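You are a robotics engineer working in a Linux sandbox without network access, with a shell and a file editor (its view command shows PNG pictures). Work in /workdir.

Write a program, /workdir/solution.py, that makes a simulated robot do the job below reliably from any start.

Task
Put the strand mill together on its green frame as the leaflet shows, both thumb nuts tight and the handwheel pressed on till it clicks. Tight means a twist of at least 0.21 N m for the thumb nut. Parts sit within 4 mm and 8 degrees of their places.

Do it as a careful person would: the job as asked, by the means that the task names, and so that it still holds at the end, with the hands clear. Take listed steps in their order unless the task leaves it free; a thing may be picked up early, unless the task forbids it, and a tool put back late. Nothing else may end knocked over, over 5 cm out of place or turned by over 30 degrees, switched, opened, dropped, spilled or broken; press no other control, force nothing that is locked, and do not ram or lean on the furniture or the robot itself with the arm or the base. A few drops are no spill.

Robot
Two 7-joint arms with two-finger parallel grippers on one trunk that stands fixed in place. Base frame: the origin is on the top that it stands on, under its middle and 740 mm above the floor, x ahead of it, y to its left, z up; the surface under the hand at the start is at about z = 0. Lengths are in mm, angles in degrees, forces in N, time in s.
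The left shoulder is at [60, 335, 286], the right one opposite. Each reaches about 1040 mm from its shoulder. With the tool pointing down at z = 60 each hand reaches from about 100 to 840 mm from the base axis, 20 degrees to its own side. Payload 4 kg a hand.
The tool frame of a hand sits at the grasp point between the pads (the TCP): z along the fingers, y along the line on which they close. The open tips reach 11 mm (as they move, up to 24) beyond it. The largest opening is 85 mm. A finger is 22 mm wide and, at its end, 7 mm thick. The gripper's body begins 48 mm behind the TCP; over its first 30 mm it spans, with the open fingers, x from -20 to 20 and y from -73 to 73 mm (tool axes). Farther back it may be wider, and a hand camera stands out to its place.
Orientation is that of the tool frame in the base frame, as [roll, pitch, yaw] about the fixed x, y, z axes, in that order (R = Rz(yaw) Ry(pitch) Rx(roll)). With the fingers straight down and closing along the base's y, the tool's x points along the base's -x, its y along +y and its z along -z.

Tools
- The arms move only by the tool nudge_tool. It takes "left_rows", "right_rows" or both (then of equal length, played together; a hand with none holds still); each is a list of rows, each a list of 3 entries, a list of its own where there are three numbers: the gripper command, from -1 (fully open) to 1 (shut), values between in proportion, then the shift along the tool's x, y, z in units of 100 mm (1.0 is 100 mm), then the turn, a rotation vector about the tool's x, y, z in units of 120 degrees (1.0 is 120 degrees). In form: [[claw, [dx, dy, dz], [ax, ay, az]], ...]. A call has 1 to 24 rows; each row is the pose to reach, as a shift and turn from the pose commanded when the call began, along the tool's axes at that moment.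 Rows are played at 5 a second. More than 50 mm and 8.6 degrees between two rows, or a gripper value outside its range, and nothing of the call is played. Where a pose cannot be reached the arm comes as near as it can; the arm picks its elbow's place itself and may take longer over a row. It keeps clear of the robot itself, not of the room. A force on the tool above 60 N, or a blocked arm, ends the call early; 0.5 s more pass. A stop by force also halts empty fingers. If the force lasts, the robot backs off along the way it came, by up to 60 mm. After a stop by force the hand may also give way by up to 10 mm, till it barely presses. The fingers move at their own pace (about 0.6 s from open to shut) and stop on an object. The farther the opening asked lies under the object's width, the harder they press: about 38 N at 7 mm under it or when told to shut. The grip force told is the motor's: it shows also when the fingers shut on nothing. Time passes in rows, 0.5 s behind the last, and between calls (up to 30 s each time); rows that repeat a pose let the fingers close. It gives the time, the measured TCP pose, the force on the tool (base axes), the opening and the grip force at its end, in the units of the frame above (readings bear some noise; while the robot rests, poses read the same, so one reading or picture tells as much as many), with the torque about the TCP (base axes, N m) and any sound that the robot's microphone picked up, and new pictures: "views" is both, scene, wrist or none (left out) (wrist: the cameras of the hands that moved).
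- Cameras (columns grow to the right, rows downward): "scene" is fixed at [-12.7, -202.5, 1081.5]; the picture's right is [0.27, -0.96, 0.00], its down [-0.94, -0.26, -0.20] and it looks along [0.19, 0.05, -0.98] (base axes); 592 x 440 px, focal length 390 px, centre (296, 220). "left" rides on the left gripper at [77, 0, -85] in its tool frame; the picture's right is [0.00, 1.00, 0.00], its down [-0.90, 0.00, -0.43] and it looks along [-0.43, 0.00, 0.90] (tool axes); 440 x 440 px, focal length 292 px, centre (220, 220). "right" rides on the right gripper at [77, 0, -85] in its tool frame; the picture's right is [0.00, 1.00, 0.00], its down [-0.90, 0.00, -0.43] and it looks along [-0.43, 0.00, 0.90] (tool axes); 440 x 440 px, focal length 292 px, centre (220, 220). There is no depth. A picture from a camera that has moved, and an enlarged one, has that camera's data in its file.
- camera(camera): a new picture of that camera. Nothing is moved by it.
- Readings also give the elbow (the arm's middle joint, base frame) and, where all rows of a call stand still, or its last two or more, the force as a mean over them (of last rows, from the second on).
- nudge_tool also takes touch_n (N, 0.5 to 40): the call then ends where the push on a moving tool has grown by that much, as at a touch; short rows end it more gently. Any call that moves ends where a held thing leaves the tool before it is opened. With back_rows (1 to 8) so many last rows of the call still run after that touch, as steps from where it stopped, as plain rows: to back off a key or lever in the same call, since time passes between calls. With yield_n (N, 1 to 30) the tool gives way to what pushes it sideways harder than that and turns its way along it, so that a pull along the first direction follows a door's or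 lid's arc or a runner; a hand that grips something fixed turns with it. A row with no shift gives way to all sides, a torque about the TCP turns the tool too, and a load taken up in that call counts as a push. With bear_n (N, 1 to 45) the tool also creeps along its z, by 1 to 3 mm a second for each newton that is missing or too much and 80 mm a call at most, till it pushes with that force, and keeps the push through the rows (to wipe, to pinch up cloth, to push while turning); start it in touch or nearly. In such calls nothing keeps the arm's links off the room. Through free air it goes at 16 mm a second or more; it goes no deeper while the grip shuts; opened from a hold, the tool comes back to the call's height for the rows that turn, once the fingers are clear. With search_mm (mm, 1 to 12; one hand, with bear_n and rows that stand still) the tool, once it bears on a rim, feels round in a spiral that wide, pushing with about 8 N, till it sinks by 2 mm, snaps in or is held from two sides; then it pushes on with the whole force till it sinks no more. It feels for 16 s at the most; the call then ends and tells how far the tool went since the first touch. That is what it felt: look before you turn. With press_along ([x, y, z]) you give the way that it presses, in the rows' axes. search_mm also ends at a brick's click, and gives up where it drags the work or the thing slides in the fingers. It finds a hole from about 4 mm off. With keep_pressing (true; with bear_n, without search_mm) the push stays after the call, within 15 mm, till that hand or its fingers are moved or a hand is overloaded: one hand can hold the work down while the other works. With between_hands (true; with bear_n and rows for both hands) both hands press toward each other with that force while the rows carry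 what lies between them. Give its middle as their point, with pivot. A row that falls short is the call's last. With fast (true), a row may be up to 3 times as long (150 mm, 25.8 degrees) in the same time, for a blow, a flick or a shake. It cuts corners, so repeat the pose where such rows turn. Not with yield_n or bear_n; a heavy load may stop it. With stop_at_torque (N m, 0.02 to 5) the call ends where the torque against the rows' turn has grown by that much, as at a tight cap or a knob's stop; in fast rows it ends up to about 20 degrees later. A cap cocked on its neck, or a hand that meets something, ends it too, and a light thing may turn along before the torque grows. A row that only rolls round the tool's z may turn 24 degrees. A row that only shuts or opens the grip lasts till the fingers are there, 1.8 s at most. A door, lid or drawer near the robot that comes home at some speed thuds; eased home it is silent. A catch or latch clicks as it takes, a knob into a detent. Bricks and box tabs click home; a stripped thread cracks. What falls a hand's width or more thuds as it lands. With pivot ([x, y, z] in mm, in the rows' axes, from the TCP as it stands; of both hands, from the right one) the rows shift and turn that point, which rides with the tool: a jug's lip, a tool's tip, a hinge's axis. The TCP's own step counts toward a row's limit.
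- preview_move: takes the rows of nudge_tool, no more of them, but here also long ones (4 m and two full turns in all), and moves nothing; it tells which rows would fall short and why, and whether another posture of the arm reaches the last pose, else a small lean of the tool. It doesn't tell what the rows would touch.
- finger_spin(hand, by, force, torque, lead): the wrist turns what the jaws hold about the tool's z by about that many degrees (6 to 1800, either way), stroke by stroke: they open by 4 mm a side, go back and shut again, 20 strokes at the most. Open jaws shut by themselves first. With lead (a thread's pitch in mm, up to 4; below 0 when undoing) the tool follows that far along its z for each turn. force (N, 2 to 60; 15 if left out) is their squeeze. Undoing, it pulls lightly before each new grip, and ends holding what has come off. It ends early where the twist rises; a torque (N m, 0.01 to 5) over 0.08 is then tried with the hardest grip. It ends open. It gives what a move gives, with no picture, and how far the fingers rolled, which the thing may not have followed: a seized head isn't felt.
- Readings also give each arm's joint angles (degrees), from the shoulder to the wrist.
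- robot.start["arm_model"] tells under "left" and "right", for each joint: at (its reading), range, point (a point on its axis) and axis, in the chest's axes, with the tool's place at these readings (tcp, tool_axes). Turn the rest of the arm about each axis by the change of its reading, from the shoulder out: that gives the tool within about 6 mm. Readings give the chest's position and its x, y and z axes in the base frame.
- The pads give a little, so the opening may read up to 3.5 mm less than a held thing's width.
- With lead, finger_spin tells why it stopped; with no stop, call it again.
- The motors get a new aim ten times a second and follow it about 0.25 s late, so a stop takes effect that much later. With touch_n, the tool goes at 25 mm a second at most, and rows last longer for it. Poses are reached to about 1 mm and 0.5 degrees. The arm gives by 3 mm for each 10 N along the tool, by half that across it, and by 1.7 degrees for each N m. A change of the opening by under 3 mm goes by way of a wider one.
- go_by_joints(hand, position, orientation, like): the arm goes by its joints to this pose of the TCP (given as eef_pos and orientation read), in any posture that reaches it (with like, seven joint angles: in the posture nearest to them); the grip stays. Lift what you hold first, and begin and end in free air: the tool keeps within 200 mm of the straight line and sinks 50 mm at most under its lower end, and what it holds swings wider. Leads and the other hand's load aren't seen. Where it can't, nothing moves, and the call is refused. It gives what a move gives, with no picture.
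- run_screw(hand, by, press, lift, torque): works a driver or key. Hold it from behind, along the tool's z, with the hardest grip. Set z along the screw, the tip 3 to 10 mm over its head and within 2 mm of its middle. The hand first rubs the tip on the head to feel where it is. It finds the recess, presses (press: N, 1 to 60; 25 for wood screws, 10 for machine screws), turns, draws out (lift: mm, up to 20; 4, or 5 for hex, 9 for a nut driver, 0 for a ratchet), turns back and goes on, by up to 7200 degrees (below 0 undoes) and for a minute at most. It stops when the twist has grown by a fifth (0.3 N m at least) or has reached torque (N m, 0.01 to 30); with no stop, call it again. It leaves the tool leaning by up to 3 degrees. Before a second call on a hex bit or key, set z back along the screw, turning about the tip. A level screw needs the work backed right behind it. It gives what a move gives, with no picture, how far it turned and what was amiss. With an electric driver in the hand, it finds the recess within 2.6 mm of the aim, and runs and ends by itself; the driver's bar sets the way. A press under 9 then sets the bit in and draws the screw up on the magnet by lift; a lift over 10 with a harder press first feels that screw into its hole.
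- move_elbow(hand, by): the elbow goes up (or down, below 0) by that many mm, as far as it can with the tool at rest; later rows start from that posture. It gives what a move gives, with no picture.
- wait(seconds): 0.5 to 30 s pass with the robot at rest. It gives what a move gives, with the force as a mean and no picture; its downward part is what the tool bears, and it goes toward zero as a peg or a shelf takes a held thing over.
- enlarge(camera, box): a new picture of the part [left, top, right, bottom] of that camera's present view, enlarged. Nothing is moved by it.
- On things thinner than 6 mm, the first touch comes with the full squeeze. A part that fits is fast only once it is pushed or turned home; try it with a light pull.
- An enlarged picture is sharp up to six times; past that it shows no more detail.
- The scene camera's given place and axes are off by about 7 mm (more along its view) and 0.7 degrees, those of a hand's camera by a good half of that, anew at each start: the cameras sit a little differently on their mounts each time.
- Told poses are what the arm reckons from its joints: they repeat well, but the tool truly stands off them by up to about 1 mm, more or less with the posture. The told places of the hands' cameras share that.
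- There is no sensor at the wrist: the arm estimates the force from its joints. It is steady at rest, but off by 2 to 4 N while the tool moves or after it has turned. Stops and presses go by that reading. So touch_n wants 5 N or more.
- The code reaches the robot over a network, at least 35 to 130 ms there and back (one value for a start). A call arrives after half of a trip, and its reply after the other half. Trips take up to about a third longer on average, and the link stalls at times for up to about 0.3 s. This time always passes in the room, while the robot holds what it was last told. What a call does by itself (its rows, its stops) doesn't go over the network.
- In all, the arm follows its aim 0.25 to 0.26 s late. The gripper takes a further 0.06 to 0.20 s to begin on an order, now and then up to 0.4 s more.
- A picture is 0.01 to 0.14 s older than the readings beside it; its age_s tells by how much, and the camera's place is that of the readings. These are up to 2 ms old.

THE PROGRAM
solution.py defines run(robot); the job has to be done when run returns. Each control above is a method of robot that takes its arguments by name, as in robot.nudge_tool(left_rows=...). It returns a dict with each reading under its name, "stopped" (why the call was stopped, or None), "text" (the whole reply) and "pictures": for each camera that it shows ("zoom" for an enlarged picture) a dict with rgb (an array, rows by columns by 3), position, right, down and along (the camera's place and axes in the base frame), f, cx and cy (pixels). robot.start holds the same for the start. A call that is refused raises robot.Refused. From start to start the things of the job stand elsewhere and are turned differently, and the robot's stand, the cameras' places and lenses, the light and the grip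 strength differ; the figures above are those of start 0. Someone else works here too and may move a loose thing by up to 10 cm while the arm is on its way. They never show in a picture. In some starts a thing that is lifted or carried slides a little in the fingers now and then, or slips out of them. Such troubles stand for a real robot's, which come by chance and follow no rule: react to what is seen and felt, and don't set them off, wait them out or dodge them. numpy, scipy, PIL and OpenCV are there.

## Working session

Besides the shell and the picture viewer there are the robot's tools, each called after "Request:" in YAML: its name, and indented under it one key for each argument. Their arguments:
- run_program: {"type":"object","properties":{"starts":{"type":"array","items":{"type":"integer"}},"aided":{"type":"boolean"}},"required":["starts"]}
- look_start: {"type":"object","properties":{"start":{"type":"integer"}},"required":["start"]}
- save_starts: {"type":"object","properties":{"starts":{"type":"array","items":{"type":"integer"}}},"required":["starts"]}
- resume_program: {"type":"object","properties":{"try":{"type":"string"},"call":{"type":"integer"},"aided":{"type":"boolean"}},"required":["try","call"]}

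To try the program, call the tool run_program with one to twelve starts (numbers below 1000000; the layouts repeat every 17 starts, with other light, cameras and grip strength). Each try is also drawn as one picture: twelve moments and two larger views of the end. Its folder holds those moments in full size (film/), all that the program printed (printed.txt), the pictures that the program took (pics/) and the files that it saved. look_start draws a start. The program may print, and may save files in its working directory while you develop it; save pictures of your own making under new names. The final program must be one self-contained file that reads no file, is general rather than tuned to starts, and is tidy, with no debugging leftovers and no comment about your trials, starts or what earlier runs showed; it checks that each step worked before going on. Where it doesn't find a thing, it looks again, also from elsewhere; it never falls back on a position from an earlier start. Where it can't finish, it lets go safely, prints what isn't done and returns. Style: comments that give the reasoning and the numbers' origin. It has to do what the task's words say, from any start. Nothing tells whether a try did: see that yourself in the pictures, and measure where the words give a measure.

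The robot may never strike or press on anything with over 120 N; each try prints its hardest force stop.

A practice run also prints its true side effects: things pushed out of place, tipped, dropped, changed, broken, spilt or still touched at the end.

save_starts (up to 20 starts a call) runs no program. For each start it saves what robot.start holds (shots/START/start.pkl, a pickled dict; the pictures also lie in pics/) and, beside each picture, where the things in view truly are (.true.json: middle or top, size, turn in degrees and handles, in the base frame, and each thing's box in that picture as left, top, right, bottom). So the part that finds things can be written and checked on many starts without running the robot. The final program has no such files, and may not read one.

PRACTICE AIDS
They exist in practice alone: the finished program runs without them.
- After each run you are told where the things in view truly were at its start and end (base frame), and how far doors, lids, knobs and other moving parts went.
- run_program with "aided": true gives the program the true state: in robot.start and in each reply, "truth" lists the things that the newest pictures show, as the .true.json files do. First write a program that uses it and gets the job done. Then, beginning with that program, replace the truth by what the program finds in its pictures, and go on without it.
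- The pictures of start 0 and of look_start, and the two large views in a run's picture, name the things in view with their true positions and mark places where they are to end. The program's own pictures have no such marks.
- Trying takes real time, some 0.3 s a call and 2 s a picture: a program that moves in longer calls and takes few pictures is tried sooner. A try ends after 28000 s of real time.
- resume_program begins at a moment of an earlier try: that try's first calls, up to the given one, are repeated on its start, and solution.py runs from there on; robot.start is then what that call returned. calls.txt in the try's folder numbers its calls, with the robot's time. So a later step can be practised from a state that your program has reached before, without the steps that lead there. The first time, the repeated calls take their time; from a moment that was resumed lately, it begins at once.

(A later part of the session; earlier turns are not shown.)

```bash
cd /workdir; cat $(ls -d runs/* | tail -1)/trace.txt | cut -c1-220
```

```text
overview left [300 450 0] #1 (cpu 2)
overview left [300 130 0] #2 (cpu 2)
overview left [70 160 24] #3 (cpu 2)
overview right [300 -400 0] #4 (cpu 2)
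overview right [300 -110 0] #5 (cpu 2)
overview right [70 -160 24] #6 (cpu 2)
frame <270.0 114.0 0.0 | 0.0 0.0 0.0> 0.72 (cpu 4)
leaflet <504.0 198.0 0.0 | 0.0 0.0 -4.0> 1.45 (cpu 6)
mount right <-0.4 3.7 4.2 | 0.4 0.2 -0.3> 4 <269.4 110.5 0.0 | -0.0 0.1 0.3> (cpu 8)
mount left <2.3 -0.4 -1.5 | -0.0 -0.4 0.1> 4 <269.4 110.5 0.0 | -0.0 0.1 0.3> (cpu 8)
board <294.0 333.0 0.0 | 0.0 0.0 1.5> 2.05 (cpu 11)
board <210.0 -141.0 0.0 | 0.0 0.0 9.0> 2.11 (cpu 14)
overview left [300 450 0] #7 (cpu 15)
search [446.33 471.08 10.00] [18.68 67.88] [black spacer block] [black spacer block <444.2 469.6 13.3 | 0.1 0.2 -12.3>] #8 (cpu 15)
search [344.54 404.63 10.00] [66.88 21.19] [brass bearing block thumb nut] [brass bearing block <343.7 404.3 11.2 | 179.6 -5.0 2.7>] #9 (cpu 17)
search [378.40 231.53 10.00] [58.36 24.38] [brass bearing block thumb nut] [brass bearing block <376.4 231.5 12.7 | 16.8 -11.8 35.9>] #10 (cpu 18)
search [213.82 493.13 10.00] [65.17 18.73] [black spacer block] [black spacer block <215.8 491.8 14.1 | -0.1 -1.5 -135.9>] #11 (cpu 19)
search [405.08 83.39 10.00] [135.83 69.97] [brass bearing block silver roller white roller top plate] [top plate <406.1 59.2 -4.8 | -0.9 -1.1 -3.6>] #12 (cpu 21)
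search [241.55 401.00 10.00] [65.04 18.99] [brass bearing block thumb nut] [brass bearing block <241.6 400.6 11.1 | -179.0 4.5 1.9>] #13 (cpu 23)
search [148.40 139.69 10.00] [24.53 16.91] [thumb nut] None #14 (cpu 24)
search [117.74 139.28 10.00] [24.05 27.21] [thumb nut] None #15 (cpu 24)
overview left [300 130 0] #16 (cpu 24)
search [392.91 -234.43 10.00] [27.77 27.20] [thumb nut] [thumb nut <392.4 -233.8 11.9 | 0.1 -0.4 157.9>] #17 (cpu 25)
search [289.83 -220.33 10.00] [54.34 46.64] [brass bearing block thumb nut handwheel] None #18 (cpu 26)
search [264.16 218.42 10.00] [15.15 22.70] [thumb nut] [thumb nut <265.5 209.9 18.8 | 90.8 0.1 -0.1>] #19 (cpu 27)
search [203.26 -182.61 10.00] [31.05 97.04] [brass bearing block silver roller white roller] [silver roller <200.2 -138.3 23.8 | -1.3 0.7 9.7>] #20 (cpu 28)
search [151.78 136.00 10.00] [14.70 32.34] [brass bearing block] [brass bearing block <134.5 137.5 5.4 | 0.2 0.4 -6.2>] #21 (cpu 30)
overview left [70 160 24] #22 (cpu 30)
search [126.47 -153.31 10.00] [28.03 155.25] [white roller] [white roller <134.9 -147.6 28.3 | -0.5 -3.2 9.9>] #23 (cpu 30)
overview right [300 -400 0] #24 (cpu 30)
search [287.14 -186.88 10.00] [56.10 38.34] [handwheel] None #25 (cpu 31)
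overview right [300 -110 0] #26 (cpu 31)
search [289.34 -208.12 10.00] [57.93 31.79] [handwheel] [handwheel <289.7 -199.2 32.8 | 1.0 2.2 9.4>] #27 (cpu 31)
clutter [330.60 694.20] [368.09 111.94] True (cpu 32)
clutter [309.62 -660.17] [215.51 288.33] False (cpu 32)
clutter [214.66 -346.55] [6.85 104.93] False (cpu 32)
clutter [239.25 -779.25] [33.94 31.82] False (cpu 32)
clutter [315.00 -780.00] [33.94 33.94] False (cpu 32)
clutter [469.50 -375.00] [186.00 195.00] False (cpu 32)
clutter [595.50 -649.50] [291.00 225.00] True (cpu 32)
```

```bash
cd /workdir && ls -la . src dev runs && wc -l src/*.py dev/*.py && cat src/10_geometry.py src/11_trace.py
```

```text
.:
total 108
drwxr-xr-x  9 agent agent  4096 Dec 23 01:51 .
drwxr-xr-x 22 root  root   4096 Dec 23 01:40 ..
drwxr-xr-x  2 agent agent  4096 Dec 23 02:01 dev
-rw-r--r--  1 agent agent   178 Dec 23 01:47 dump.py
-rw-r--r--  1 agent agent   691 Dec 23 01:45 mont.py
drwxr-xr-x  2 agent agent  4096 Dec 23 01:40 pics
drwxr-xr-x 11 agent agent  4096 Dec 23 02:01 runs
drwxr-xr-x 19 agent agent  4096 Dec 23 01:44 shots
-rw-r--r--  1 agent agent 64947 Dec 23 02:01 solution.py
drwxr-xr-x  2 agent agent  4096 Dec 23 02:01 src
drwxr-xr-x  3 agent agent  4096 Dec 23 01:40 start0
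drwxr-xr-x  3 agent agent  4096 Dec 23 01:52 tmp

dev:
total 28
drwxr-xr-x 2 agent agent 4096 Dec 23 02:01 .
drwxr-xr-x 9 agent agent 4096 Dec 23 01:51 ..
-rw-r--r-- 1 agent agent 5943 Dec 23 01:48 base0.py
-rw-r--r-- 1 agent agent 2617 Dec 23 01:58 collect.py
-rw-r--r-- 1 agent agent  518 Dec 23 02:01 survey.py
-rw-r--r-- 1 agent agent 3284 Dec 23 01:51 tools.py

runs:
total 44
drwxr-xr-x 11 agent agent 4096 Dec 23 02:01 .
drwxr-xr-x  9 agent agent 4096 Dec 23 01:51 ..
drwxr-xr-x  4 agent agent 4096 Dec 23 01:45 002_start6
drwxr-xr-x  4 agent agent 4096 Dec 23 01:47 003_start4
drwxr-xr-x  4 agent agent 4096 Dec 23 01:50 004_start4
drwxr-xr-x  4 agent agent 4096 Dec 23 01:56 005_start4
drwxr-xr-x  4 agent agent 4096 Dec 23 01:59 006_start10
drwxr-xr-x  4 agent agent 4096 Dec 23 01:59 006_start13
drwxr-xr-x  4 agent agent 4096 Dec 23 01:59 006_start6
drwxr-xr-x  4 agent agent 4096 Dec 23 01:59 006_start9
drwxr-xr-x  4 agent agent 4096 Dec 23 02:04 007_start10

src:
total 84
drwxr-xr-x 2 agent agent  4096 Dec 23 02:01 .
drwxr-xr-x 9 agent agent  4096 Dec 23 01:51 ..
-rw-r--r-- 1 agent agent  9085 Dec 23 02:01 10_geometry.py
-rw-r--r-- 1 agent agent  1280 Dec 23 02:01 11_trace.py
-rw-r--r-- 1 agent agent  6908 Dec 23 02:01 20_things.py
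-rw-r--r-- 1 agent agent 18540 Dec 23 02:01 30_vision.py
-rw-r--r-- 1 agent agent 12423 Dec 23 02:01 40_arm.py
-rw-r--r-- 1 agent agent 16193 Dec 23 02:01 50_bench.py
  224 src/10_geometry.py
   29 src/11_trace.py
  139 src/20_things.py
  327 src/30_vision.py
  236 src/40_arm.py
  301 src/50_bench.py
  106 dev/base0.py
   44 dev/collect.py
   11 dev/survey.py
   56 dev/tools.py
 1473 total
import functools
import heapq
import itertools

import cv2
import numpy as np
from scipy.spatial.transform import Rotation

# ---------------------------------------------------------------------------
# Geometry. Lengths are in mm, angles in degrees, poses are 4 x 4 matrices.
# ---------------------------------------------------------------------------

X, Y, Z = np.eye(3)


def unit(v):
    return v / np.maximum(np.linalg.norm(v, axis=-1, keepdims=True), 1e-9)


def spin(axis, angle):
    """Rotation matrices about a unit axis, for one angle or an array of them."""
    a = np.radians(np.asarray(angle, float))[..., None, None]
    k = np.array([[0, -axis[2], axis[1]], [axis[2], 0, -axis[0]], [-axis[1], axis[0], 0]])
    return np.eye(3) + np.sin(a) * k + (1 - np.cos(a)) * (k @ k)


def pose_of(position=(0, 0, 0), axes=np.eye(3)):
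    pose = np.eye(4)
    pose[:3, :3], pose[:3, 3] = axes, position
    return pose


def shift(x=0.0, y=0.0, z=0.0):
    return pose_of((x, y, z))


def turn(axis, angle):
    return pose_of(axes=spin(axis, angle))


def inverse(pose):
    return pose_of(-pose[:3, :3].T @ pose[:3, 3], pose[:3, :3].T)


def apply(pose, points):
    return np.asarray(points) @ pose[:3, :3].T + pose[:3, 3]


def nudged(pose, step):
    """The pose shifted by step[:3] and turned about its own origin by step[3:] (radians)."""
    return pose_of(pose[:3, 3] + step[:3], Rotation.from_rotvec(step[3:]).as_matrix() @ pose[:3, :3])


def rotvec(pose):
    return Rotation.from_matrix(pose[:3, :3]).as_rotvec(degrees=True)


def between(a, b, share):
    """The pose that share of the straight way from a to b."""
    swing = np.radians(rotvec(b @ inverse(a)))
    return nudged(a, share * np.r_[b[:3, 3] - a[:3, 3], swing])


def gap(a, b):
    """Distance and angle between two poses."""
    return np.linalg.norm(a[:3, 3] - b[:3, 3]), np.linalg.norm(rotvec(inverse(a) @ b))


def angle_between(a, b):
    return np.degrees(np.arccos(np.clip(unit(a) @ unit(b), -1, 1)))


def heading(v):
    return np.degrees(np.arctan2(v[1], v[0]))


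class Solid:
    """A box, or a cylinder about its own z, given by its half sizes and its pose."""

    def __init__(self, half, pose, is_round=False):
        self.half, self.pose, self.is_round = np.array(half, float), pose, is_round

    def at(self, pose):
        return Solid(self.half, pose @ self.pose, self.is_round)

    def grown(self, by):
        return Solid(self.half + by, self.pose, self.is_round)

    def hides(self, eye, points, grow):
        """Which points this solid, grown by some mm, covers as seen from the eye."""
        start = (points - self.pose[:3, 3]) @ self.pose[:3, :3]
        way = (eye - points) @ self.pose[:3, :3] + 1e-9
        half = self.half + grow
        a, b = (-half - start) / way, (half - start) / way
        enter, leave = np.minimum(a, b), np.maximum(a, b)
        if self.is_round:
            square = (way[..., :2] ** 2).sum(-1)
            middle = -(start[..., :2] * way[..., :2]).sum(-1) / square
            spread = middle ** 2 - ((start[..., :2] ** 2).sum(-1) - half[0] ** 2) / square
            spread = np.sign(spread) * np.sqrt(np.abs(spread))
            enter[..., :2], leave[..., :2] = (middle - spread)[..., None], (middle + spread)[..., None]
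        return np.maximum(enter.max(-1), 0) < np.minimum(leave.min(-1), 1)

    def skin(self, spacing):
        """Points spread over the surface."""
        ticks = [np.linspace(-1, 1, int(np.ceil(2 * h / spacing)) + 1) for h in self.half]
        grid = np.stack(np.meshgrid(*ticks), -1).reshape(-1, 3)
        grid = grid[np.abs(grid).max(1) > 0.999]
        if self.is_round:
            grid[:, :2] = unit(grid[:, :2]) * np.abs(grid[:, :2]).max(1, keepdims=True)
        return apply(self.pose, grid * self.half)


def cuboid(xs, ys, zs):
    """A box between these limits."""
    low, high = np.array([xs, ys, zs], float).T
    return Solid(np.abs(high - low) / 2, pose_of((low + high) / 2))


def axes_along(z, x_near):
    """Right-handed axes with this z, and x as near to x_near as it can be."""
    y = unit(np.cross(z, x_near))
    return np.column_stack([np.cross(y, unit(z)), y, unit(z)])


def rod(a, b, radius):
    """A cylinder from a to b."""
    a, b = np.array(a, float), np.array(b, float)
    axes = axes_along(b - a, np.eye(3)[np.abs(b - a).argmin()])
    return Solid((radius, radius, np.linalg.norm(b - a) / 2), pose_of((a + b) / 2, axes), True)


class Obstacles:
    """Many solids, stacked for quick distance queries."""

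    def __init__(self, solids):
        self.centre = np.array([s.pose[:3, 3] for s in solids])
        self.axes = np.array([s.pose[:3, :3] for s in solids])
        self.half = np.array([s.half for s in solids])
        self.is_round = np.array([s.is_round for s in solids])

    def distances(self, points, which=slice(None)):
        """Signed distance of each point (columns) from each solid (rows)."""
        local = np.abs((points - self.centre[which, None]) @ self.axes[which])
        is_round = self.is_round[which]
        local[is_round, :, 0] = np.hypot(local[is_round, :, 0], local[is_round, :, 1])
        local[is_round, :, 1] = 0
        out = local - self.half[which, None]
        return np.linalg.norm(np.maximum(out, 0), axis=2) + np.minimum(out.max(2), 0)

    def clearance(self, points, enough=30.0):
        """The least distance of any point from any solid, up to what is enough."""
        middle = points.mean(0, keepdims=True)
        near = self.distances(middle)[:, 0] < np.linalg.norm(points - middle, axis=1).max() + enough
        return self.distances(points, near).min(initial=enough)


class Shape:
    """What a thing looks like: its solids, and samples along its edges.

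    An edge sample has a core point, a tangent, the normals of the two faces that meet there and
    the radius by which the edge is rounded. The side of a cylinder is an edge without faces.
    """

    def __init__(self, spacing):
        self.spacing = spacing
        self.solids = []
        self.samples = np.zeros((0, 13))

    def edge(self, points, tangent, face_a, face_b, radius=0.0):
        columns = [np.broadcast_to(c, points.shape) for c in (tangent, face_a, face_b)]
        core = points - radius * (columns[1] + columns[2])
        self.samples = np.vstack([self.samples, np.column_stack([core, *columns, np.full(len(core), radius)])])

    def line(self, a, b, face_a, face_b, radius=0.0):
        a, b = np.array(a, float), np.array(b, float)
        count = max(1, round(np.linalg.norm(b - a) / self.spacing))
        self.edge(a + (np.arange(count)[:, None] + 0.5) / count * (b - a), unit(b - a), face_a, face_b, radius)

    def rim(self, centre, face, radius, wall=0, rounding=0.0, keep=None):
        """A circular edge of a flat face; its wall looks outward (1), inward (-1) or is unseen (0)."""
        count = max(10, round(2 * np.pi * radius / self.spacing))
        out = spin(face, (np.arange(count) + 0.5) * 360 / count) @ np.roll(face, 1)
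        if keep:
            out = out[keep(centre + radius * out)]
        self.edge(centre + radius * out, np.cross(face, out), face, wall * out if wall else face, rounding)

    def box(self, centre, size, rounding=0.0, foot=True):
        """A box; without its foot edges where it grows out of a face of its own colour."""
        centre, half = np.array(centre, float), np.array(size) / 2
        self.solids.append(Solid(half, pose_of(centre)))
        for along, sign_a, sign_b in itertools.product((X, Y, Z), (-1, 1), (-1, 1)):
            a, b = sign_a * np.roll(along, 1), sign_b * np.roll(along, 2)
            if foot or (a + b)[2] >= 0:
                self.line(centre + (a + b - along) * half, centre + (a + b + along) * half, a, b, rounding)

    def cylinder(self, a, b, radius, rims=(True, True), rounding=0.0):
        a, b = np.array(a, float), np.array(b, float)
        axis, none = unit(b - a), np.zeros(3)
        self.solids.append(rod(a, b, radius))
        self.line(a, b, none, none, radius)
        self.line(b, a, none, none, radius)
        for wanted, centre, face in zip(rims, (a, b), (-axis, axis)):
            if wanted:
                self.rim(centre, face, radius, 1, rounding)

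    def outline(self, eye, stride=1):
        """Edge points, their tangents and which of them show from an eye (or from each of many eyes)."""
        core, tangent, a, b, radius = np.split(self.samples[::stride], [3, 6, 9, 12], axis=1)
        eye = eye[..., None, :]
        sight = unit(eye - core)
        seen_a, seen_b = (sight * a).sum(-1) > 0.03, (sight * b).sum(-1) > 0.03
        side = unit(np.cross(tangent, sight))
        side = np.where((side * (a + b)).sum(-1, keepdims=True) < 0, -side, side)
        points = core + radius * np.where((seen_a & seen_b)[..., None], unit(a + b), side)
        shown = seen_a | seen_b | ~a.any(1)
        for solid in self.solids:
            shown &= ~solid.hides(eye, points, -0.7)
        return points, tangent, shown

    def at(self, pose):
        return [solid.at(pose) for solid in self.solids]


import pickle, time
TRACE = {"n": 0, "quiet": {"hypothesis"}, "log": [], "file": None}


def _short(v):
    if isinstance(v, np.ndarray) and v.shape == (4, 4):
        return "<%.1f %.1f %.1f | %.1f %.1f %.1f>" % (*v[:3, 3], *Rotation.from_matrix(v[:3, :3]).as_euler("xyz", degrees=True))
    if isinstance(v, (list, tuple, np.ndarray)):
        return "[" + " ".join(_short(x) for x in v) + "]"
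    return "%.2f" % v if isinstance(v, (float, np.floating)) else str(v)


def trace(what, *values, view=None, found=None, **more):
    if what in TRACE["quiet"]:
        return
    tag = ""
    if view is not None and TRACE["file"]:
        TRACE["n"] += 1
        tag = " #%d" % TRACE["n"]
        d = dict(view.__dict__)
        del d["smooth"]
        d["rgb"] = cv2.imencode(".png", d["rgb"])[1]
        d["covers"] = [s.__dict__ for s in view.covers]
        more = {k: [s.__dict__ for s in v] if k == "others" else v for k, v in more.items()}
        with open("views.pkl", "ab") as f:
            pickle.dump(dict(n=TRACE["n"], what=what, view=d, found=found and (getattr(found[0], "name", "frame"), found[1]), values=values, **more), f)
    print("%s %s%s (cpu %.0f)" % (what, " ".join(_short(v) for v in values), tag, time.process_time()), file=TRACE["file"], flush=True)
```

```bash
cd /workdir && cat src/20_things.py
```

```text
# ---------------------------------------------------------------------------
# The mill. Sizes are those of the kit, measured with the hand cameras. Each part
# has the axes that it has in the finished mill: x away from the robot, y along
# the rollers (the handwheel is at -y), z up.
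# ---------------------------------------------------------------------------

POST_X, POST_Y = 24.0, 70.0     # the four posts stand at (+-POST_X, +-POST_Y)
POST_TOP = 120.0                # of the two threaded posts; the plain ones end at 107
PEDESTAL_TOP = 34.0
BEARING_HEIGHT, SPACER_HEIGHT, PLATE_THICKNESS, NUT_HEIGHT = 15.0, 31.0, 6.0, 15.0
LOWER_AXLE = PEDESTAL_TOP + BEARING_HEIGHT
UPPER_AXLE = LOWER_AXLE + SPACER_HEIGHT
PLATE_SEAT = UPPER_AXLE + BEARING_HEIGHT
BOARD_TOP = 10.0                # of the frame's base and of both wooden boards
BASE_SIZE = np.array([110.0, 198.5])


def frame_shape():
    """Origin: on the table under the middle."""
    shape = Shape(3.0)
    shape.box((0, 0, 5.4), (*BASE_SIZE, 9.2), 1.5)
    for side in (-1, 1):
        y = side * POST_Y
        shape.box((0, y, 21.8), (70, 19.5, 23.6), 1.3, foot=False)
        for x, top, taper, tip in ((-side * POST_X, POST_TOP, 1, 3.0), (side * POST_X, 107.0, 6, 1.8)):
            shape.cylinder((x, y, PEDESTAL_TOP), (x, y, top - taper), 3.95, (False, False))
            shape.solids.append(rod((x, y, top - taper), (x, y, top), tip))
            shape.rim(np.array([x, y, top]), Z, tip)
        for x in (-45, 45):
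            shape.rim(np.array([x, side * 90, 12.2]), Z, 4.05)      # bolt heads
    return shape


def block_shape(height, grooved):
    """A 66 x 18 block with two holes, and a half-round groove in the faces (+-1 in z) named."""
    shape, groove, top = Shape(1.6), 6.7, height / 2
    shape.solids.append(cuboid((-9, 9), (-9, 9), [face * (top - groove * (face in grooved)) for face in (-1, 1)]))
    for end in (-1, 1):
        shape.solids.append(cuboid((end * groove, end * 33), (-9, 9), (-top, top)))
        for face in (-1, 1):
            z, inner = face * top, end * groove * (face in grooved)
            shape.line((end * 33, face * 9, -top), (end * 33, face * 9, top), end * X, face * Y)
            shape.line((end * 33, -9, z), (end * 33, 9, z), end * X, face * Z)
            shape.rim(np.array([end * POST_X, 0, z]), face * Z, 4.75)
            for side in (-1, 1):
                shape.line((end * 33, side * 9, z), (inner, side * 9, z), side * Y, face * Z)
            if face in grooved:
                shape.line((inner, -9, z), (inner, 9, z), face * Z, face * Z)
                shape.rim(np.array([0, end * 9, z]), end * Y, groove, -1, keep=lambda p: np.abs(p[:, 2]) < top - 0.5)
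    return shape


def roller_shape(stub_end):
    """Eight ribs of 30 mm on a 12 mm axle that ends at y = 82 and -stub_end. Origin: amid the ribs."""
    shape = Shape(3.0)
    shape.cylinder((0, 59, 0), (0, 82, 0), 5.9, (False, True), 0.8)
    shape.cylinder((0, -stub_end, 0), (0, -59, 0), 5.9, (True, False), 0.8)
    shape.solids.append(rod((0, -59, 0), (0, 59, 0), 12))
    limits = [-59] + [15 * k + side * 3.4 for k in range(-3, 4) for side in (-1, 1)] + [59]
    for a, b in zip(limits[::2], limits[1::2]):
        shape.cylinder((0, a, 0), (0, b, 0), 15)
    return shape


def plate_shape():
    """Origin: the middle of the underside."""
    shape = Shape(2.5)
    shape.box((0, 0, PLATE_THICKNESS / 2), (66, 164, PLATE_THICKNESS))
    shape.box((0, 0, 17.5), (13.5, 49.5, 23), 2.0)      # the handle
    for x, y in itertools.product((-POST_X, POST_X), (-POST_Y, POST_Y)):
        shape.rim(np.array([x, y, PLATE_THICKNESS]), Z, 4.8)
    return shape


def nut_shape():
    """A 28 mm head on a 16 mm boss. Origin: the middle of the top face."""
    shape = Shape(1.3)
    shape.cylinder((0, 0, -10.3), (0, 0, 0), 13.8, rounding=0.7)
    shape.cylinder((0, 0, -NUT_HEIGHT), (0, 0, -10.3), 8.2, (True, False))
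    shape.rim(np.zeros(3), Z, 4.3)
    shape.rim(-NUT_HEIGHT * Z, -Z, 4.8)
    return shape


def wheel_shape():
    """A 56 x 16 disc with its bore towards +y and the crank low on the other side. Origin: its middle."""
    shape = Shape(2.0)
    shape.cylinder((0, -8, 0), (0, 8, 0), 28, rounding=1.0)
    shape.rim(7 * Y, Y, 6.4)
    shape.cylinder((0, -30, -18), (0, -16, -18), 5.9, (True, False), 1.5)
    return shape


class Kind:
    """A sort of part.

    colours: the classes its pixels can fall in. rests: (roll, pitch) in which it can lie.
    pinches: (point, closing direction, width) where two pads can hold it. twins: turns that leave it
    looking the same. axis: the direction about which any turn does.
    """

    def __init__(self, name, count, shape, colours, rests, pinches, twins=(), axis=None):
        self.name, self.count, self.shape, self.colours = name, count, shape, colours
        self.rests, self.pinches, self.axis = rests, pinches, axis
        self.twins = [np.eye(4), *twins]
        self.skin = np.vstack([solid.skin(9.0) for solid in shape.solids])
        self.middle = (self.skin.min(0) + self.skin.max(0)) / 2
        self.radius = np.linalg.norm(self.skin - self.middle, axis=1).max()


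def block_pinches():
    return [((x, 0, 0), Y, 18.0) for x in (0, -16, 16)] + [((0, 0, 0), X, 66.0)]


def roller_pinches():
    # The pads span two ribs when they are centred on a groove.
    return [((0, 0, 0), spin(Y, roll) @ X, 30.0) for roll in (0, -15, 15, -30, 30)]


LEANS = (0, -12, 12, -24, 24)   # a block may lie with one end up on a board or on the frame
BRASS, GREY = ("brass", "pale"), ("black", "pale")     # brass glares white under a lamp
FRAME = frame_shape()
BEARING = Kind("brass bearing block", 4, block_shape(BEARING_HEIGHT, (1,)), BRASS,
               [(roll, lean) for roll in (0, 90, 180) for lean in LEANS],
               block_pinches() + [((x, 0, 0), Z, BEARING_HEIGHT) for x in (-16, 16)], [turn(Z, 180)])
SPACER = Kind("black spacer block", 2, block_shape(SPACER_HEIGHT, (-1, 1)), GREY,
              [(roll, lean) for roll in (0, 90) for lean in LEANS] + [(0, 90)],
              block_pinches() + [((0, 0, 0), Z, SPACER_HEIGHT)], [turn(axis, 180) for axis in (Z, X, Y)])
SILVER = Kind("silver roller", 1, roller_shape(100), GREY, [(0, 0)], roller_pinches(), axis=Y)
WHITE = Kind("white roller", 1, roller_shape(82), GREY, [(0, 0)], roller_pinches(), [turn(Z, 180)], axis=Y)
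PLATE = Kind("top plate", 1, plate_shape(), GREY, [(0, 0)],
             [((0, 0, 18), X, 14.0), ((0, 0, 18), Y, 50.0)], [turn(Z, 180)])
NUT = Kind("thumb nut", 2, nut_shape(), BRASS, [(roll, 0) for roll in (0, 22, 44, 67, 90, 155, 180)],
           [((0, 0, -5), spin(Z, yaw) @ X, 28.0) for yaw in range(0, 180, 20)], axis=Z)
WHEEL = Kind("handwheel", 1, wheel_shape(), ("red",), [(0, 0)],
             [((0, 0, 0), spin(Y, roll) @ X, 56.0) for roll in (0, -10, 10, -20, 20)], axis=Y)
KINDS = (BEARING, SPACER, SILVER, WHITE, PLATE, NUT, WHEEL)
```

```bash
cd /workdir && cat src/30_vision.py
```

```text
# ---------------------------------------------------------------------------
# Seeing. Metal takes any colour from its surroundings, so colour only proposes
# places; what a thing is and how it lies is decided by fitting its edges.
# ---------------------------------------------------------------------------

class View:
    """A picture, the pose of its camera (x right, y down, z along) and the solids in front of it."""

    def __init__(self, picture, mount=np.eye(4), covers=()):
        self.rgb = np.asarray(picture["rgb"])
        self.f, self.centre = picture["f"], np.array([picture["cx"], picture["cy"]]) - 0.5
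        axes = np.column_stack([picture[name] for name in ("right", "down", "along")])
        self.told = pose_of(picture["position"], Rotation.from_matrix(axes).as_matrix())
        self.pose = self.told @ mount
        self.covers = list(covers)
        self.smooth = cv2.GaussianBlur(self.rgb.astype(np.float32), (0, 0), 0.9)

    @property
    def eye(self):
        return self.pose[:3, 3]

    def project(self, points):
        local = (points - self.eye) @ self.pose[:3, :3]
        return self.centre + self.f * local[..., :2] / np.maximum(local[..., 2:], 1)

    def rays(self, pixels):
        flat = (np.asarray(pixels) - self.centre) / self.f
        return np.concatenate([flat, np.ones_like(flat[..., :1])], -1) @ self.pose[:3, :3].T

    def on_plane(self, pixels, height):
        rays = self.rays(pixels)
        return self.eye + rays * (height - self.eye[2]) / np.minimum(rays[..., 2:], -1e-3)

    def shows(self, points, others=()):
        pixels = self.project(points)
        shown = ((pixels > 3) & (pixels < np.array(self.rgb.shape[1::-1]) - 4)).all(-1)
        for solid in [*self.covers, *others]:
            shown &= ~solid.hides(self.eye, points, 0.8)
        return shown


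def sample(image, pixels):
    pixels = pixels.astype(np.float32)
    return cv2.remap(image, pixels[..., 0], pixels[..., 1], cv2.INTER_LINEAR, borderMode=cv2.BORDER_REPLICATE)


def match_edges(shape, pose, view, reach, others=()):
    """Look up to reach mm across each visible edge of the model for an edge in the picture.

    Gives the model points, the directions in which they were compared, how many mm the picture's
    edge lies that way, and how distinct it is (0 where there is none, up to 1).
    """
    points, tangents, shown = shape.outline(apply(inverse(pose), view.eye))
    points, tangents = apply(pose, points[shown]), tangents[shown] @ pose[:3, :3].T
    across = np.cross(tangents, unit(points - view.eye))
    shown = view.shows(points, others) & (np.linalg.norm(across, axis=1) > 0.3)
    points, tangents, across = points[shown], tangents[shown], unit(across[shown])
    if not len(points):
        return points, across, np.zeros(0), np.zeros(0)
    pixels = view.project(points)
    along = unit(view.project(points + tangents) - pixels)
    normal = along[:, ::-1] * [1, -1]
    scale = ((view.project(points + across) - pixels) * normal).sum(1)
    span = max(reach * np.abs(scale).mean(), 1.5)
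    steps = np.arange(-np.ceil(span) - 2, np.ceil(span) + 3)
    line = pixels[:, None] + steps[:, None] * normal[:, None]
    profile = sum(sample(view.smooth, line + k * along[:, None]) for k in (-2, 0, 2)) / 3
    slope = np.linalg.norm(profile[:, 2:] - profile[:, :-2], axis=2) / 2
    before, here, after = slope[:, :-2], slope[:, 1:-1], slope[:, 2:]
    # Grain and wood figure stay under 2.5 grey levels a pixel; glints must not outvote plain edges.
    strength = np.where((here >= before) & (here > after) & (here > 2.5), here / (here + 8), 0)
    best = np.arange(len(points)), (strength * np.exp(-(steps[2:-2] / span) ** 2)).argmax(1)
    bend = np.minimum(before[best] - 2 * here[best] + after[best], -1e-3)
    offset = steps[2:-2][best[1]] + np.clip((before[best] - after[best]) / (2 * bend), -0.5, 0.5)
    return points, across, offset / scale, strength[best]


def edge_weights(offset, strength, reach):
    return strength / (1 + (offset / (0.3 * reach)) ** 2)


def levers(points, across, origin):
    """How far each point moves across its edge for a shift, and for a turn about the origin."""
    return np.hstack([across, np.cross(points - origin, across)])


EDGE_NOISE = 0.5    # mm for one sample; more than the scatter, since neighbours err alike


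def stiffness(slack):
    """Weights that hold a pose to within (mm, mm, mm, degrees, degrees, degrees)."""
    return np.diag(1 / np.r_[slack[:3], np.radians(slack[3:])] ** 2)


def fit(shape, pose, views, reach, slack, axes=np.eye(3), others=()):
    """Move a shape till its edges lie on those in the views. The slack counts along the given axes."""
    basis = np.kron(np.eye(2), axes)
    prior, moved = basis @ stiffness(slack) @ basis.T, np.zeros(6)
    for span in np.r_[reach, np.geomspace(reach, 1.0, 7), 1.0]:
        normal, pull = prior.copy(), -prior @ moved
        for view in views:
            points, across, offset, strength = match_edges(shape, pose, view, span, others)
            rates = levers(points, across, pose[:3, 3])
            weight = edge_weights(offset, strength, span) / (EDGE_NOISE * span) ** 2
            normal += rates.T @ (rates * weight[:, None])
            pull += rates.T @ (weight * offset)
        step = np.linalg.solve(normal, pull)
        pose, moved = nudged(pose, step), moved + step
    return pose


def agreement(shape, pose, view, others=()):
    """How many mm of the shape's visible edges the picture confirms, and how many it does not."""
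    points, across, offset, strength = match_edges(shape, pose, view, 1.0, others)
    if not len(points):
        return 0.0, 1.0
    mm_per_pixel = np.linalg.norm(pose[:3, 3] - view.eye) / view.f
    flat = view.project(points) * mm_per_pixel
    # Samples that crowd together in the picture share their say.
    crowd = np.maximum(0, 1 - np.linalg.norm(flat[:, None] - flat, axis=2) / shape.spacing).sum(1)
    hit = (strength > 0) & (np.abs(offset) < max(0.45, mm_per_pixel))
    return shape.spacing * (hit / crowd).sum(), shape.spacing * (~hit / crowd).sum()


def share_seen(shape, pose, view, others=()):
    confirmed, missing = agreement(shape, pose, view, others)
    return confirmed / (confirmed + missing)


def fit_mounts(frame, shots):
    """How the hand cameras truly sit, and where the frame stands, from views of it from all sides.

    shots holds a list of views for each hand. Each view may also be off by what the arm misjudges
    of its own pose (0.5 mm, 0.1 degrees); the frame stands level at z = 0.
    """
    views = [(hand, view) for hand, own in enumerate(shots) for view in own]
    slacks = [(30, 30, 0.4, 0.1, 0.1, 10)] + [(4, 4, 5, 0.6, 0.6, 0.6)] * len(shots) + [(0.5,) * 3 + (0.1,) * 3] * len(views)
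    prior = np.diag(np.concatenate([np.diag(stiffness(slack)) for slack in slacks]))
    moved = np.zeros((len(slacks), 6))
    # Each view is first matched on its own, since the cameras still disagree by several mm.
    matched = []
    for _, view in views:
        own = fit(FRAME, frame, [view], 10, (8, 8, 8, 0.7, 0.7, 3))
        points, across, offset, strength = match_edges(FRAME, own, view, 1.0)
        weight = edge_weights(offset, strength, 1.0) / EDGE_NOISE ** 2 * (share_seen(FRAME, own, view) > 0.4)
        matched.append((apply(inverse(own), points), unit(across - offset[:, None] * (points - view.eye) /
                        ((points - view.eye) ** 2).sum(1, keepdims=True)) @ view.pose[:3, :3], weight))
    for _ in range(4):
        normal, pull = prior.copy(), -prior @ moved.ravel()
        for k, ((hand, view), (points, planes, weight)) in enumerate(zip(views, matched), 1 + len(shots)):
            camera = nudged(view.told @ nudged(np.eye(4), moved[1 + hand]), moved[k])
            points, across = apply(nudged(frame, moved[0]), points), planes @ camera[:3, :3].T
            rates = np.zeros((len(points), len(slacks), 6))
            rates[:, 0] = levers(points, across, frame[:3, 3])
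            rates[:, k] = -levers(points, across, camera[:3, 3])
            rates[:, 1 + hand] = rates[:, k] @ np.kron(np.eye(2), camera[:3, :3])
            rates = rates.reshape(len(points), moved.size)
            normal += rates.T @ (rates * weight[:, None])
            pull += rates.T @ (weight * ((camera[:3, 3] - points) * across).sum(1))
        moved += np.linalg.solve(normal, pull).reshape(-1, 6)
    return nudged(frame, moved[0]), [nudged(np.eye(4), step) for step in moved[1:1 + len(shots)]]


def colour_classes(view):
    """Masks of the picture's pixels by colour, judged against the table's own wood in this light."""
    logs = np.log(view.smooth + 6)
    tint = np.diff(logs, axis=2)        # log(green / red), log(blue / green)
    woody = (np.abs(tint - [-0.32, -0.5]) < [0.22, 0.3]).all(2) & (view.smooth[..., 0] > 50)
    wood, light = (np.median(tint[woody], 0), np.median(logs[woody, 1])) if woody.any() else (np.array([-0.25, -0.37]), 4.8)
    depth = tint @ wood / (wood @ wood)             # 1 for wood, 0 for grey
    hue = tint @ unit(wood[::-1] * [-1, 1])         # 0 for wood, more for yellow and green, less for red
    green = (tint[..., 0] > 0.1) & (tint[..., 1] < -0.07)
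    red = (hue < -0.2) & (tint[..., 1] > -0.35)
    grey = (depth < 0.45) & ~green & ~red
    brass = ((hue > 0.12) & (depth > 0.7) | (depth > 1.75)) & ~green & ~red
    dark = logs[..., 1] < light - 0.35
    return {"green": green, "red": red, "brass": brass, "black": grey & dark, "pale": grey & ~dark,
            "wood": ~(green | red | brass | grey)}


def silhouette(view, solids, grow=0.0):
    """Mask of the pixels that these solids take up."""
    mask = np.zeros(view.rgb.shape[:2], np.uint8)
    for solid in solids:
        points = solid.grown(grow).skin(np.clip(solid.half.min() / 2, 6, 40) + grow / 2)
        points = points[apply(inverse(view.pose), points)[:, 2] > 10]
        if len(points) > 2:
            cv2.fillConvexPoly(mask, cv2.convexHull(view.project(points).round().astype(np.int32)), 1)
    return mask > 0


def rough_poses(kind, view, point, spread):
    """The best matches of a kind's outline, in every way it can lie, within spread mm of a point."""
    cell = max(kind.radius / 32, 0.8)       # mm; one step in yaw then moves the part's ends by three cells
    zoom = np.linalg.norm(point - view.eye) / view.f / cell
    small = cv2.resize(view.smooth, None, fx=zoom, fy=zoom, interpolation=cv2.INTER_AREA)
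    gx, gy = (cv2.Sobel(small, -1, *order, scale=1 / 8) for order in ((1, 0), (0, 1)))
    xx, xy, yy = (gx * gx).sum(2), (gx * gy).sum(2), (gy * gy).sum(2)
    slope, direction = np.sqrt(xx + yy), np.arctan2(2 * xy, xx - yy) / 2
    reach, bins = int(spread / cell), 12
    response = [cv2.GaussianBlur(slope / (slope + 10) * np.cos(direction - k * np.pi / bins) ** 6, (0, 0), 0.7)
                for k in range(bins)]
    # A sample on a plain surface counts against the match.
    response = np.pad(np.array(response, np.float32), ((0, 0), (reach, reach), (reach, reach))) - 0.15
    windows = np.lib.stride_tricks.sliding_window_view(response, (2 * reach + 1,) * 2, (1, 2))
    stride = max(1, round(2.2 * cell / kind.shape.spacing))
    found = []
    for roll, lean in kind.rests:
        rest = spin(Y, lean) @ spin(X, roll)
        height = BOARD_TOP / 2 - ((kind.skin - kind.middle) @ rest[2]).min()
        centre = view.on_plane(view.project(point), height)
        upright_round = kind.axis is not None and abs(rest[2] @ kind.axis) > 0.99
        axes = spin(Z, np.arange(0, 1 if upright_round else 360, np.degrees(3 * cell / kind.radius))) @ rest
        points, tangents, shown = kind.shape.outline((view.eye - centre) @ axes + kind.middle, stride)
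        best = []
        for turned, own, seen in zip(axes, points, shown):
            own = (own[seen] - kind.middle) @ turned.T + centre
            pixels = view.project(own)
            way = view.project(own + tangents[seen] @ turned.T) - pixels
            k = np.round(np.arctan2(way[:, 0], -way[:, 1]) / np.pi * bins).astype(int) % bins
            u, v = np.clip(np.round((pixels + 0.5) * zoom - 0.5).astype(int), 0, np.array(small.shape[1::-1]) - 1).T
            score = np.tensordot(np.linalg.norm(way, axis=1).astype(np.float32), windows[k, v, u], 1)
            offset = (np.array(np.unravel_index(score.argmax(), score.shape))[::-1] - reach) / zoom
            place = view.on_plane(view.project(centre) + offset, height)
            best.append((score.max(), pose_of(place - turned @ kind.middle, turned)))
        best.sort(key=lambda match: -match[0])
        # The runner-up that points another way is kept too: ends and sides are easily mixed up.
        found += best[:1] + [match for match in best if gap(match[1], best[0][1])[1] > 60][:1]
    return [pose for _, pose in sorted(found, key=lambda match: -match[0])[:10]]


LOOSE = (10, 10, 6, 8, 8, 8)    # slack for a part of which only a rough pose is known


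def identify(view, point, kinds, spread, others=()):
    """The kind and pose of the part near a point, or None if none of these kinds lies there."""
    classes = colour_classes(view)
    foreign = ~(classes["wood"] | classes["green"])
    hidden = silhouette(view, view.covers)
    best, best_score = None, 0.0
    for kind in kinds:
        own_colour = np.any([classes[name] for name in kind.colours], 0)
        for pose in rough_poses(kind, view, point, spread):
            pose = fit(kind.shape, pose, [view], max(2.5, kind.radius / 18), LOOSE, others=others)
            confirmed, missing = agreement(kind.shape, pose, view, others)
            inside = silhouette(view, kind.shape.at(pose)) & ~hidden
            around = silhouette(view, kind.shape.at(pose), 4) & ~inside & ~hidden
            if not inside.any() or not around.any():
                continue
            filled, spilt = own_colour[inside].mean(), foreign[around].mean()
            score = (confirmed - missing) * filled * (1 - spilt / 2)
            trace("hypothesis", kind.name, pose, confirmed, missing, filled, spilt, score)
            if (confirmed > max(1.3 * missing, 4 * kind.radius) and filled > 0.5 and spilt < 0.6 and score > best_score):
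                best, best_score = (kind, pose), score
    return best


class Map:
    """The table top from above, in cells of 3 mm, pieced together from views (rows: x, columns: y)."""

    CELL = 3.0
    GRID = np.stack(np.meshgrid(np.arange(-120, 720, CELL), np.arange(-900, 960, CELL), [0.0], indexing="ij"), -1)[:, :, 0]

    def __init__(self, views, height):
        pixels = [view.project(self.GRID + height * Z) for view in views]
        seen = [cv2.remap((~silhouette(view, view.covers, 4)).astype(np.float32), p.astype(np.float32), None,
                          cv2.INTER_NEAREST) for view, p in zip(views, pixels)]
        count = np.maximum(sum(seen), 1)
        classes = [colour_classes(view) for view in views]
        self.share = {name: sum(s * sample(own[name].astype(np.float32), p) for own, p, s in zip(classes, pixels, seen)) / count
                      for name in classes[0]}
        # Sharp steps, per direction in steps of 10 degrees; the wood's figure is soft and drops out.
        self.steps = np.zeros((18, *count.shape), np.float32)
        for view, p, s in zip(views, pixels, seen):
            logs = np.log(sample(view.smooth, p) + 6)
            gx, gy = np.gradient(logs - cv2.GaussianBlur(logs, (0, 0), 1.5), axis=(0, 1))
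            for k, way in enumerate(spin(Z, np.arange(0, 180, 10)) @ X):
                step = np.linalg.norm(gx * way[0] + gy * way[1], axis=2) - np.linalg.norm(gy * way[0] - gx * way[1], axis=2)
                self.steps[k] += cv2.erode(s, np.ones((5, 5))) * step / (np.abs(step) + 0.04) / count

    def best_place(self, terms, yaws, near=None, within=np.inf):
        """The level pose with the best score. terms(yaw) gives (layer, weight, x limits, y limits) of patches."""
        allowed = True if near is None else np.linalg.norm((self.GRID - near)[..., :2], axis=2) < within
        best, best_score = None, -np.inf
        for yaw in yaws:
            score = 0
            for layer, weight, xs, ys in terms(yaw):
                corners = np.array([(xs[i], ys[j]) for i, j in ((0, 0), (0, 1), (1, 1), (1, 0))]) @ spin(Z, yaw)[:2, :2].T
                half = int(np.abs(corners).max() / self.CELL) + 2
                patch = np.zeros((2 * half + 1,) * 2, np.float32)
                cv2.fillConvexPoly(patch, (corners[:, ::-1] / self.CELL + half).round().astype(np.int32), 1)
                score = score + cv2.filter2D(layer, -1, weight * patch / patch.sum(), borderType=cv2.BORDER_CONSTANT)
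            score = np.where(allowed, score, -np.inf)
            if score.max() > best_score:
                best, best_score = pose_of(self.GRID.reshape(-1, 3)[score.argmax()], spin(Z, yaw)), score.max()
        return best, best_score

    def find_frame(self):
        """The green rectangle with wood before and behind it; its front is the side towards the robot."""
        (x, y), green = BASE_SIZE / 2, self.share["green"]
        pose, score = self.best_place(lambda _: [(green, 2, (-x, x), (-y, y)), (green, -2, (-x - 20, x + 20), (-y - 20, y + 20))],
                                      range(-90, 90, 3))
        trace("frame", pose, score)
        return pose if score > 0.4 else None

    def find_leaflet(self, frame):
        """The middle of the 420 mm line where the white card meets the wood, behind the frame."""
        card = self.share["pale"] + self.share["black"] - self.share["wood"]
        pose, score = self.best_place(lambda _: [(card, 1, (0, 15), (-210, 210)), (card, -0.7, (-15, 0), (-210, 210)),
                                                 (card, -0.15, (-6, 6), (213, 240)), (card, -0.15, (-6, 6), (-240, -213))],
                                      range(-36, 37, 2), frame[:3, 3] + 230 * X, 250)
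        trace("leaflet", pose, score)
        return pose if score > 0.8 else None

    def find_board(self, size, near):
        """A wooden board on the wooden table, by the sharp steps along its four sides."""
        x, y = np.array(size) / 2

        def sides(yaw):
            ends, flanks = self.steps[round(yaw / 10) % 18], self.steps[round(yaw / 10 + 9) % 18]
            return [term for s in (-1, 1) for term in ((ends, 1, (s * x, s * x), (-y, y)), (flanks, 1, (-x, x), (s * y, s * y)))]

        pose, score = self.best_place(sides, np.arange(-45, 45, 1.5), near, 170)
        trace("board", pose, score)
        return pose
```

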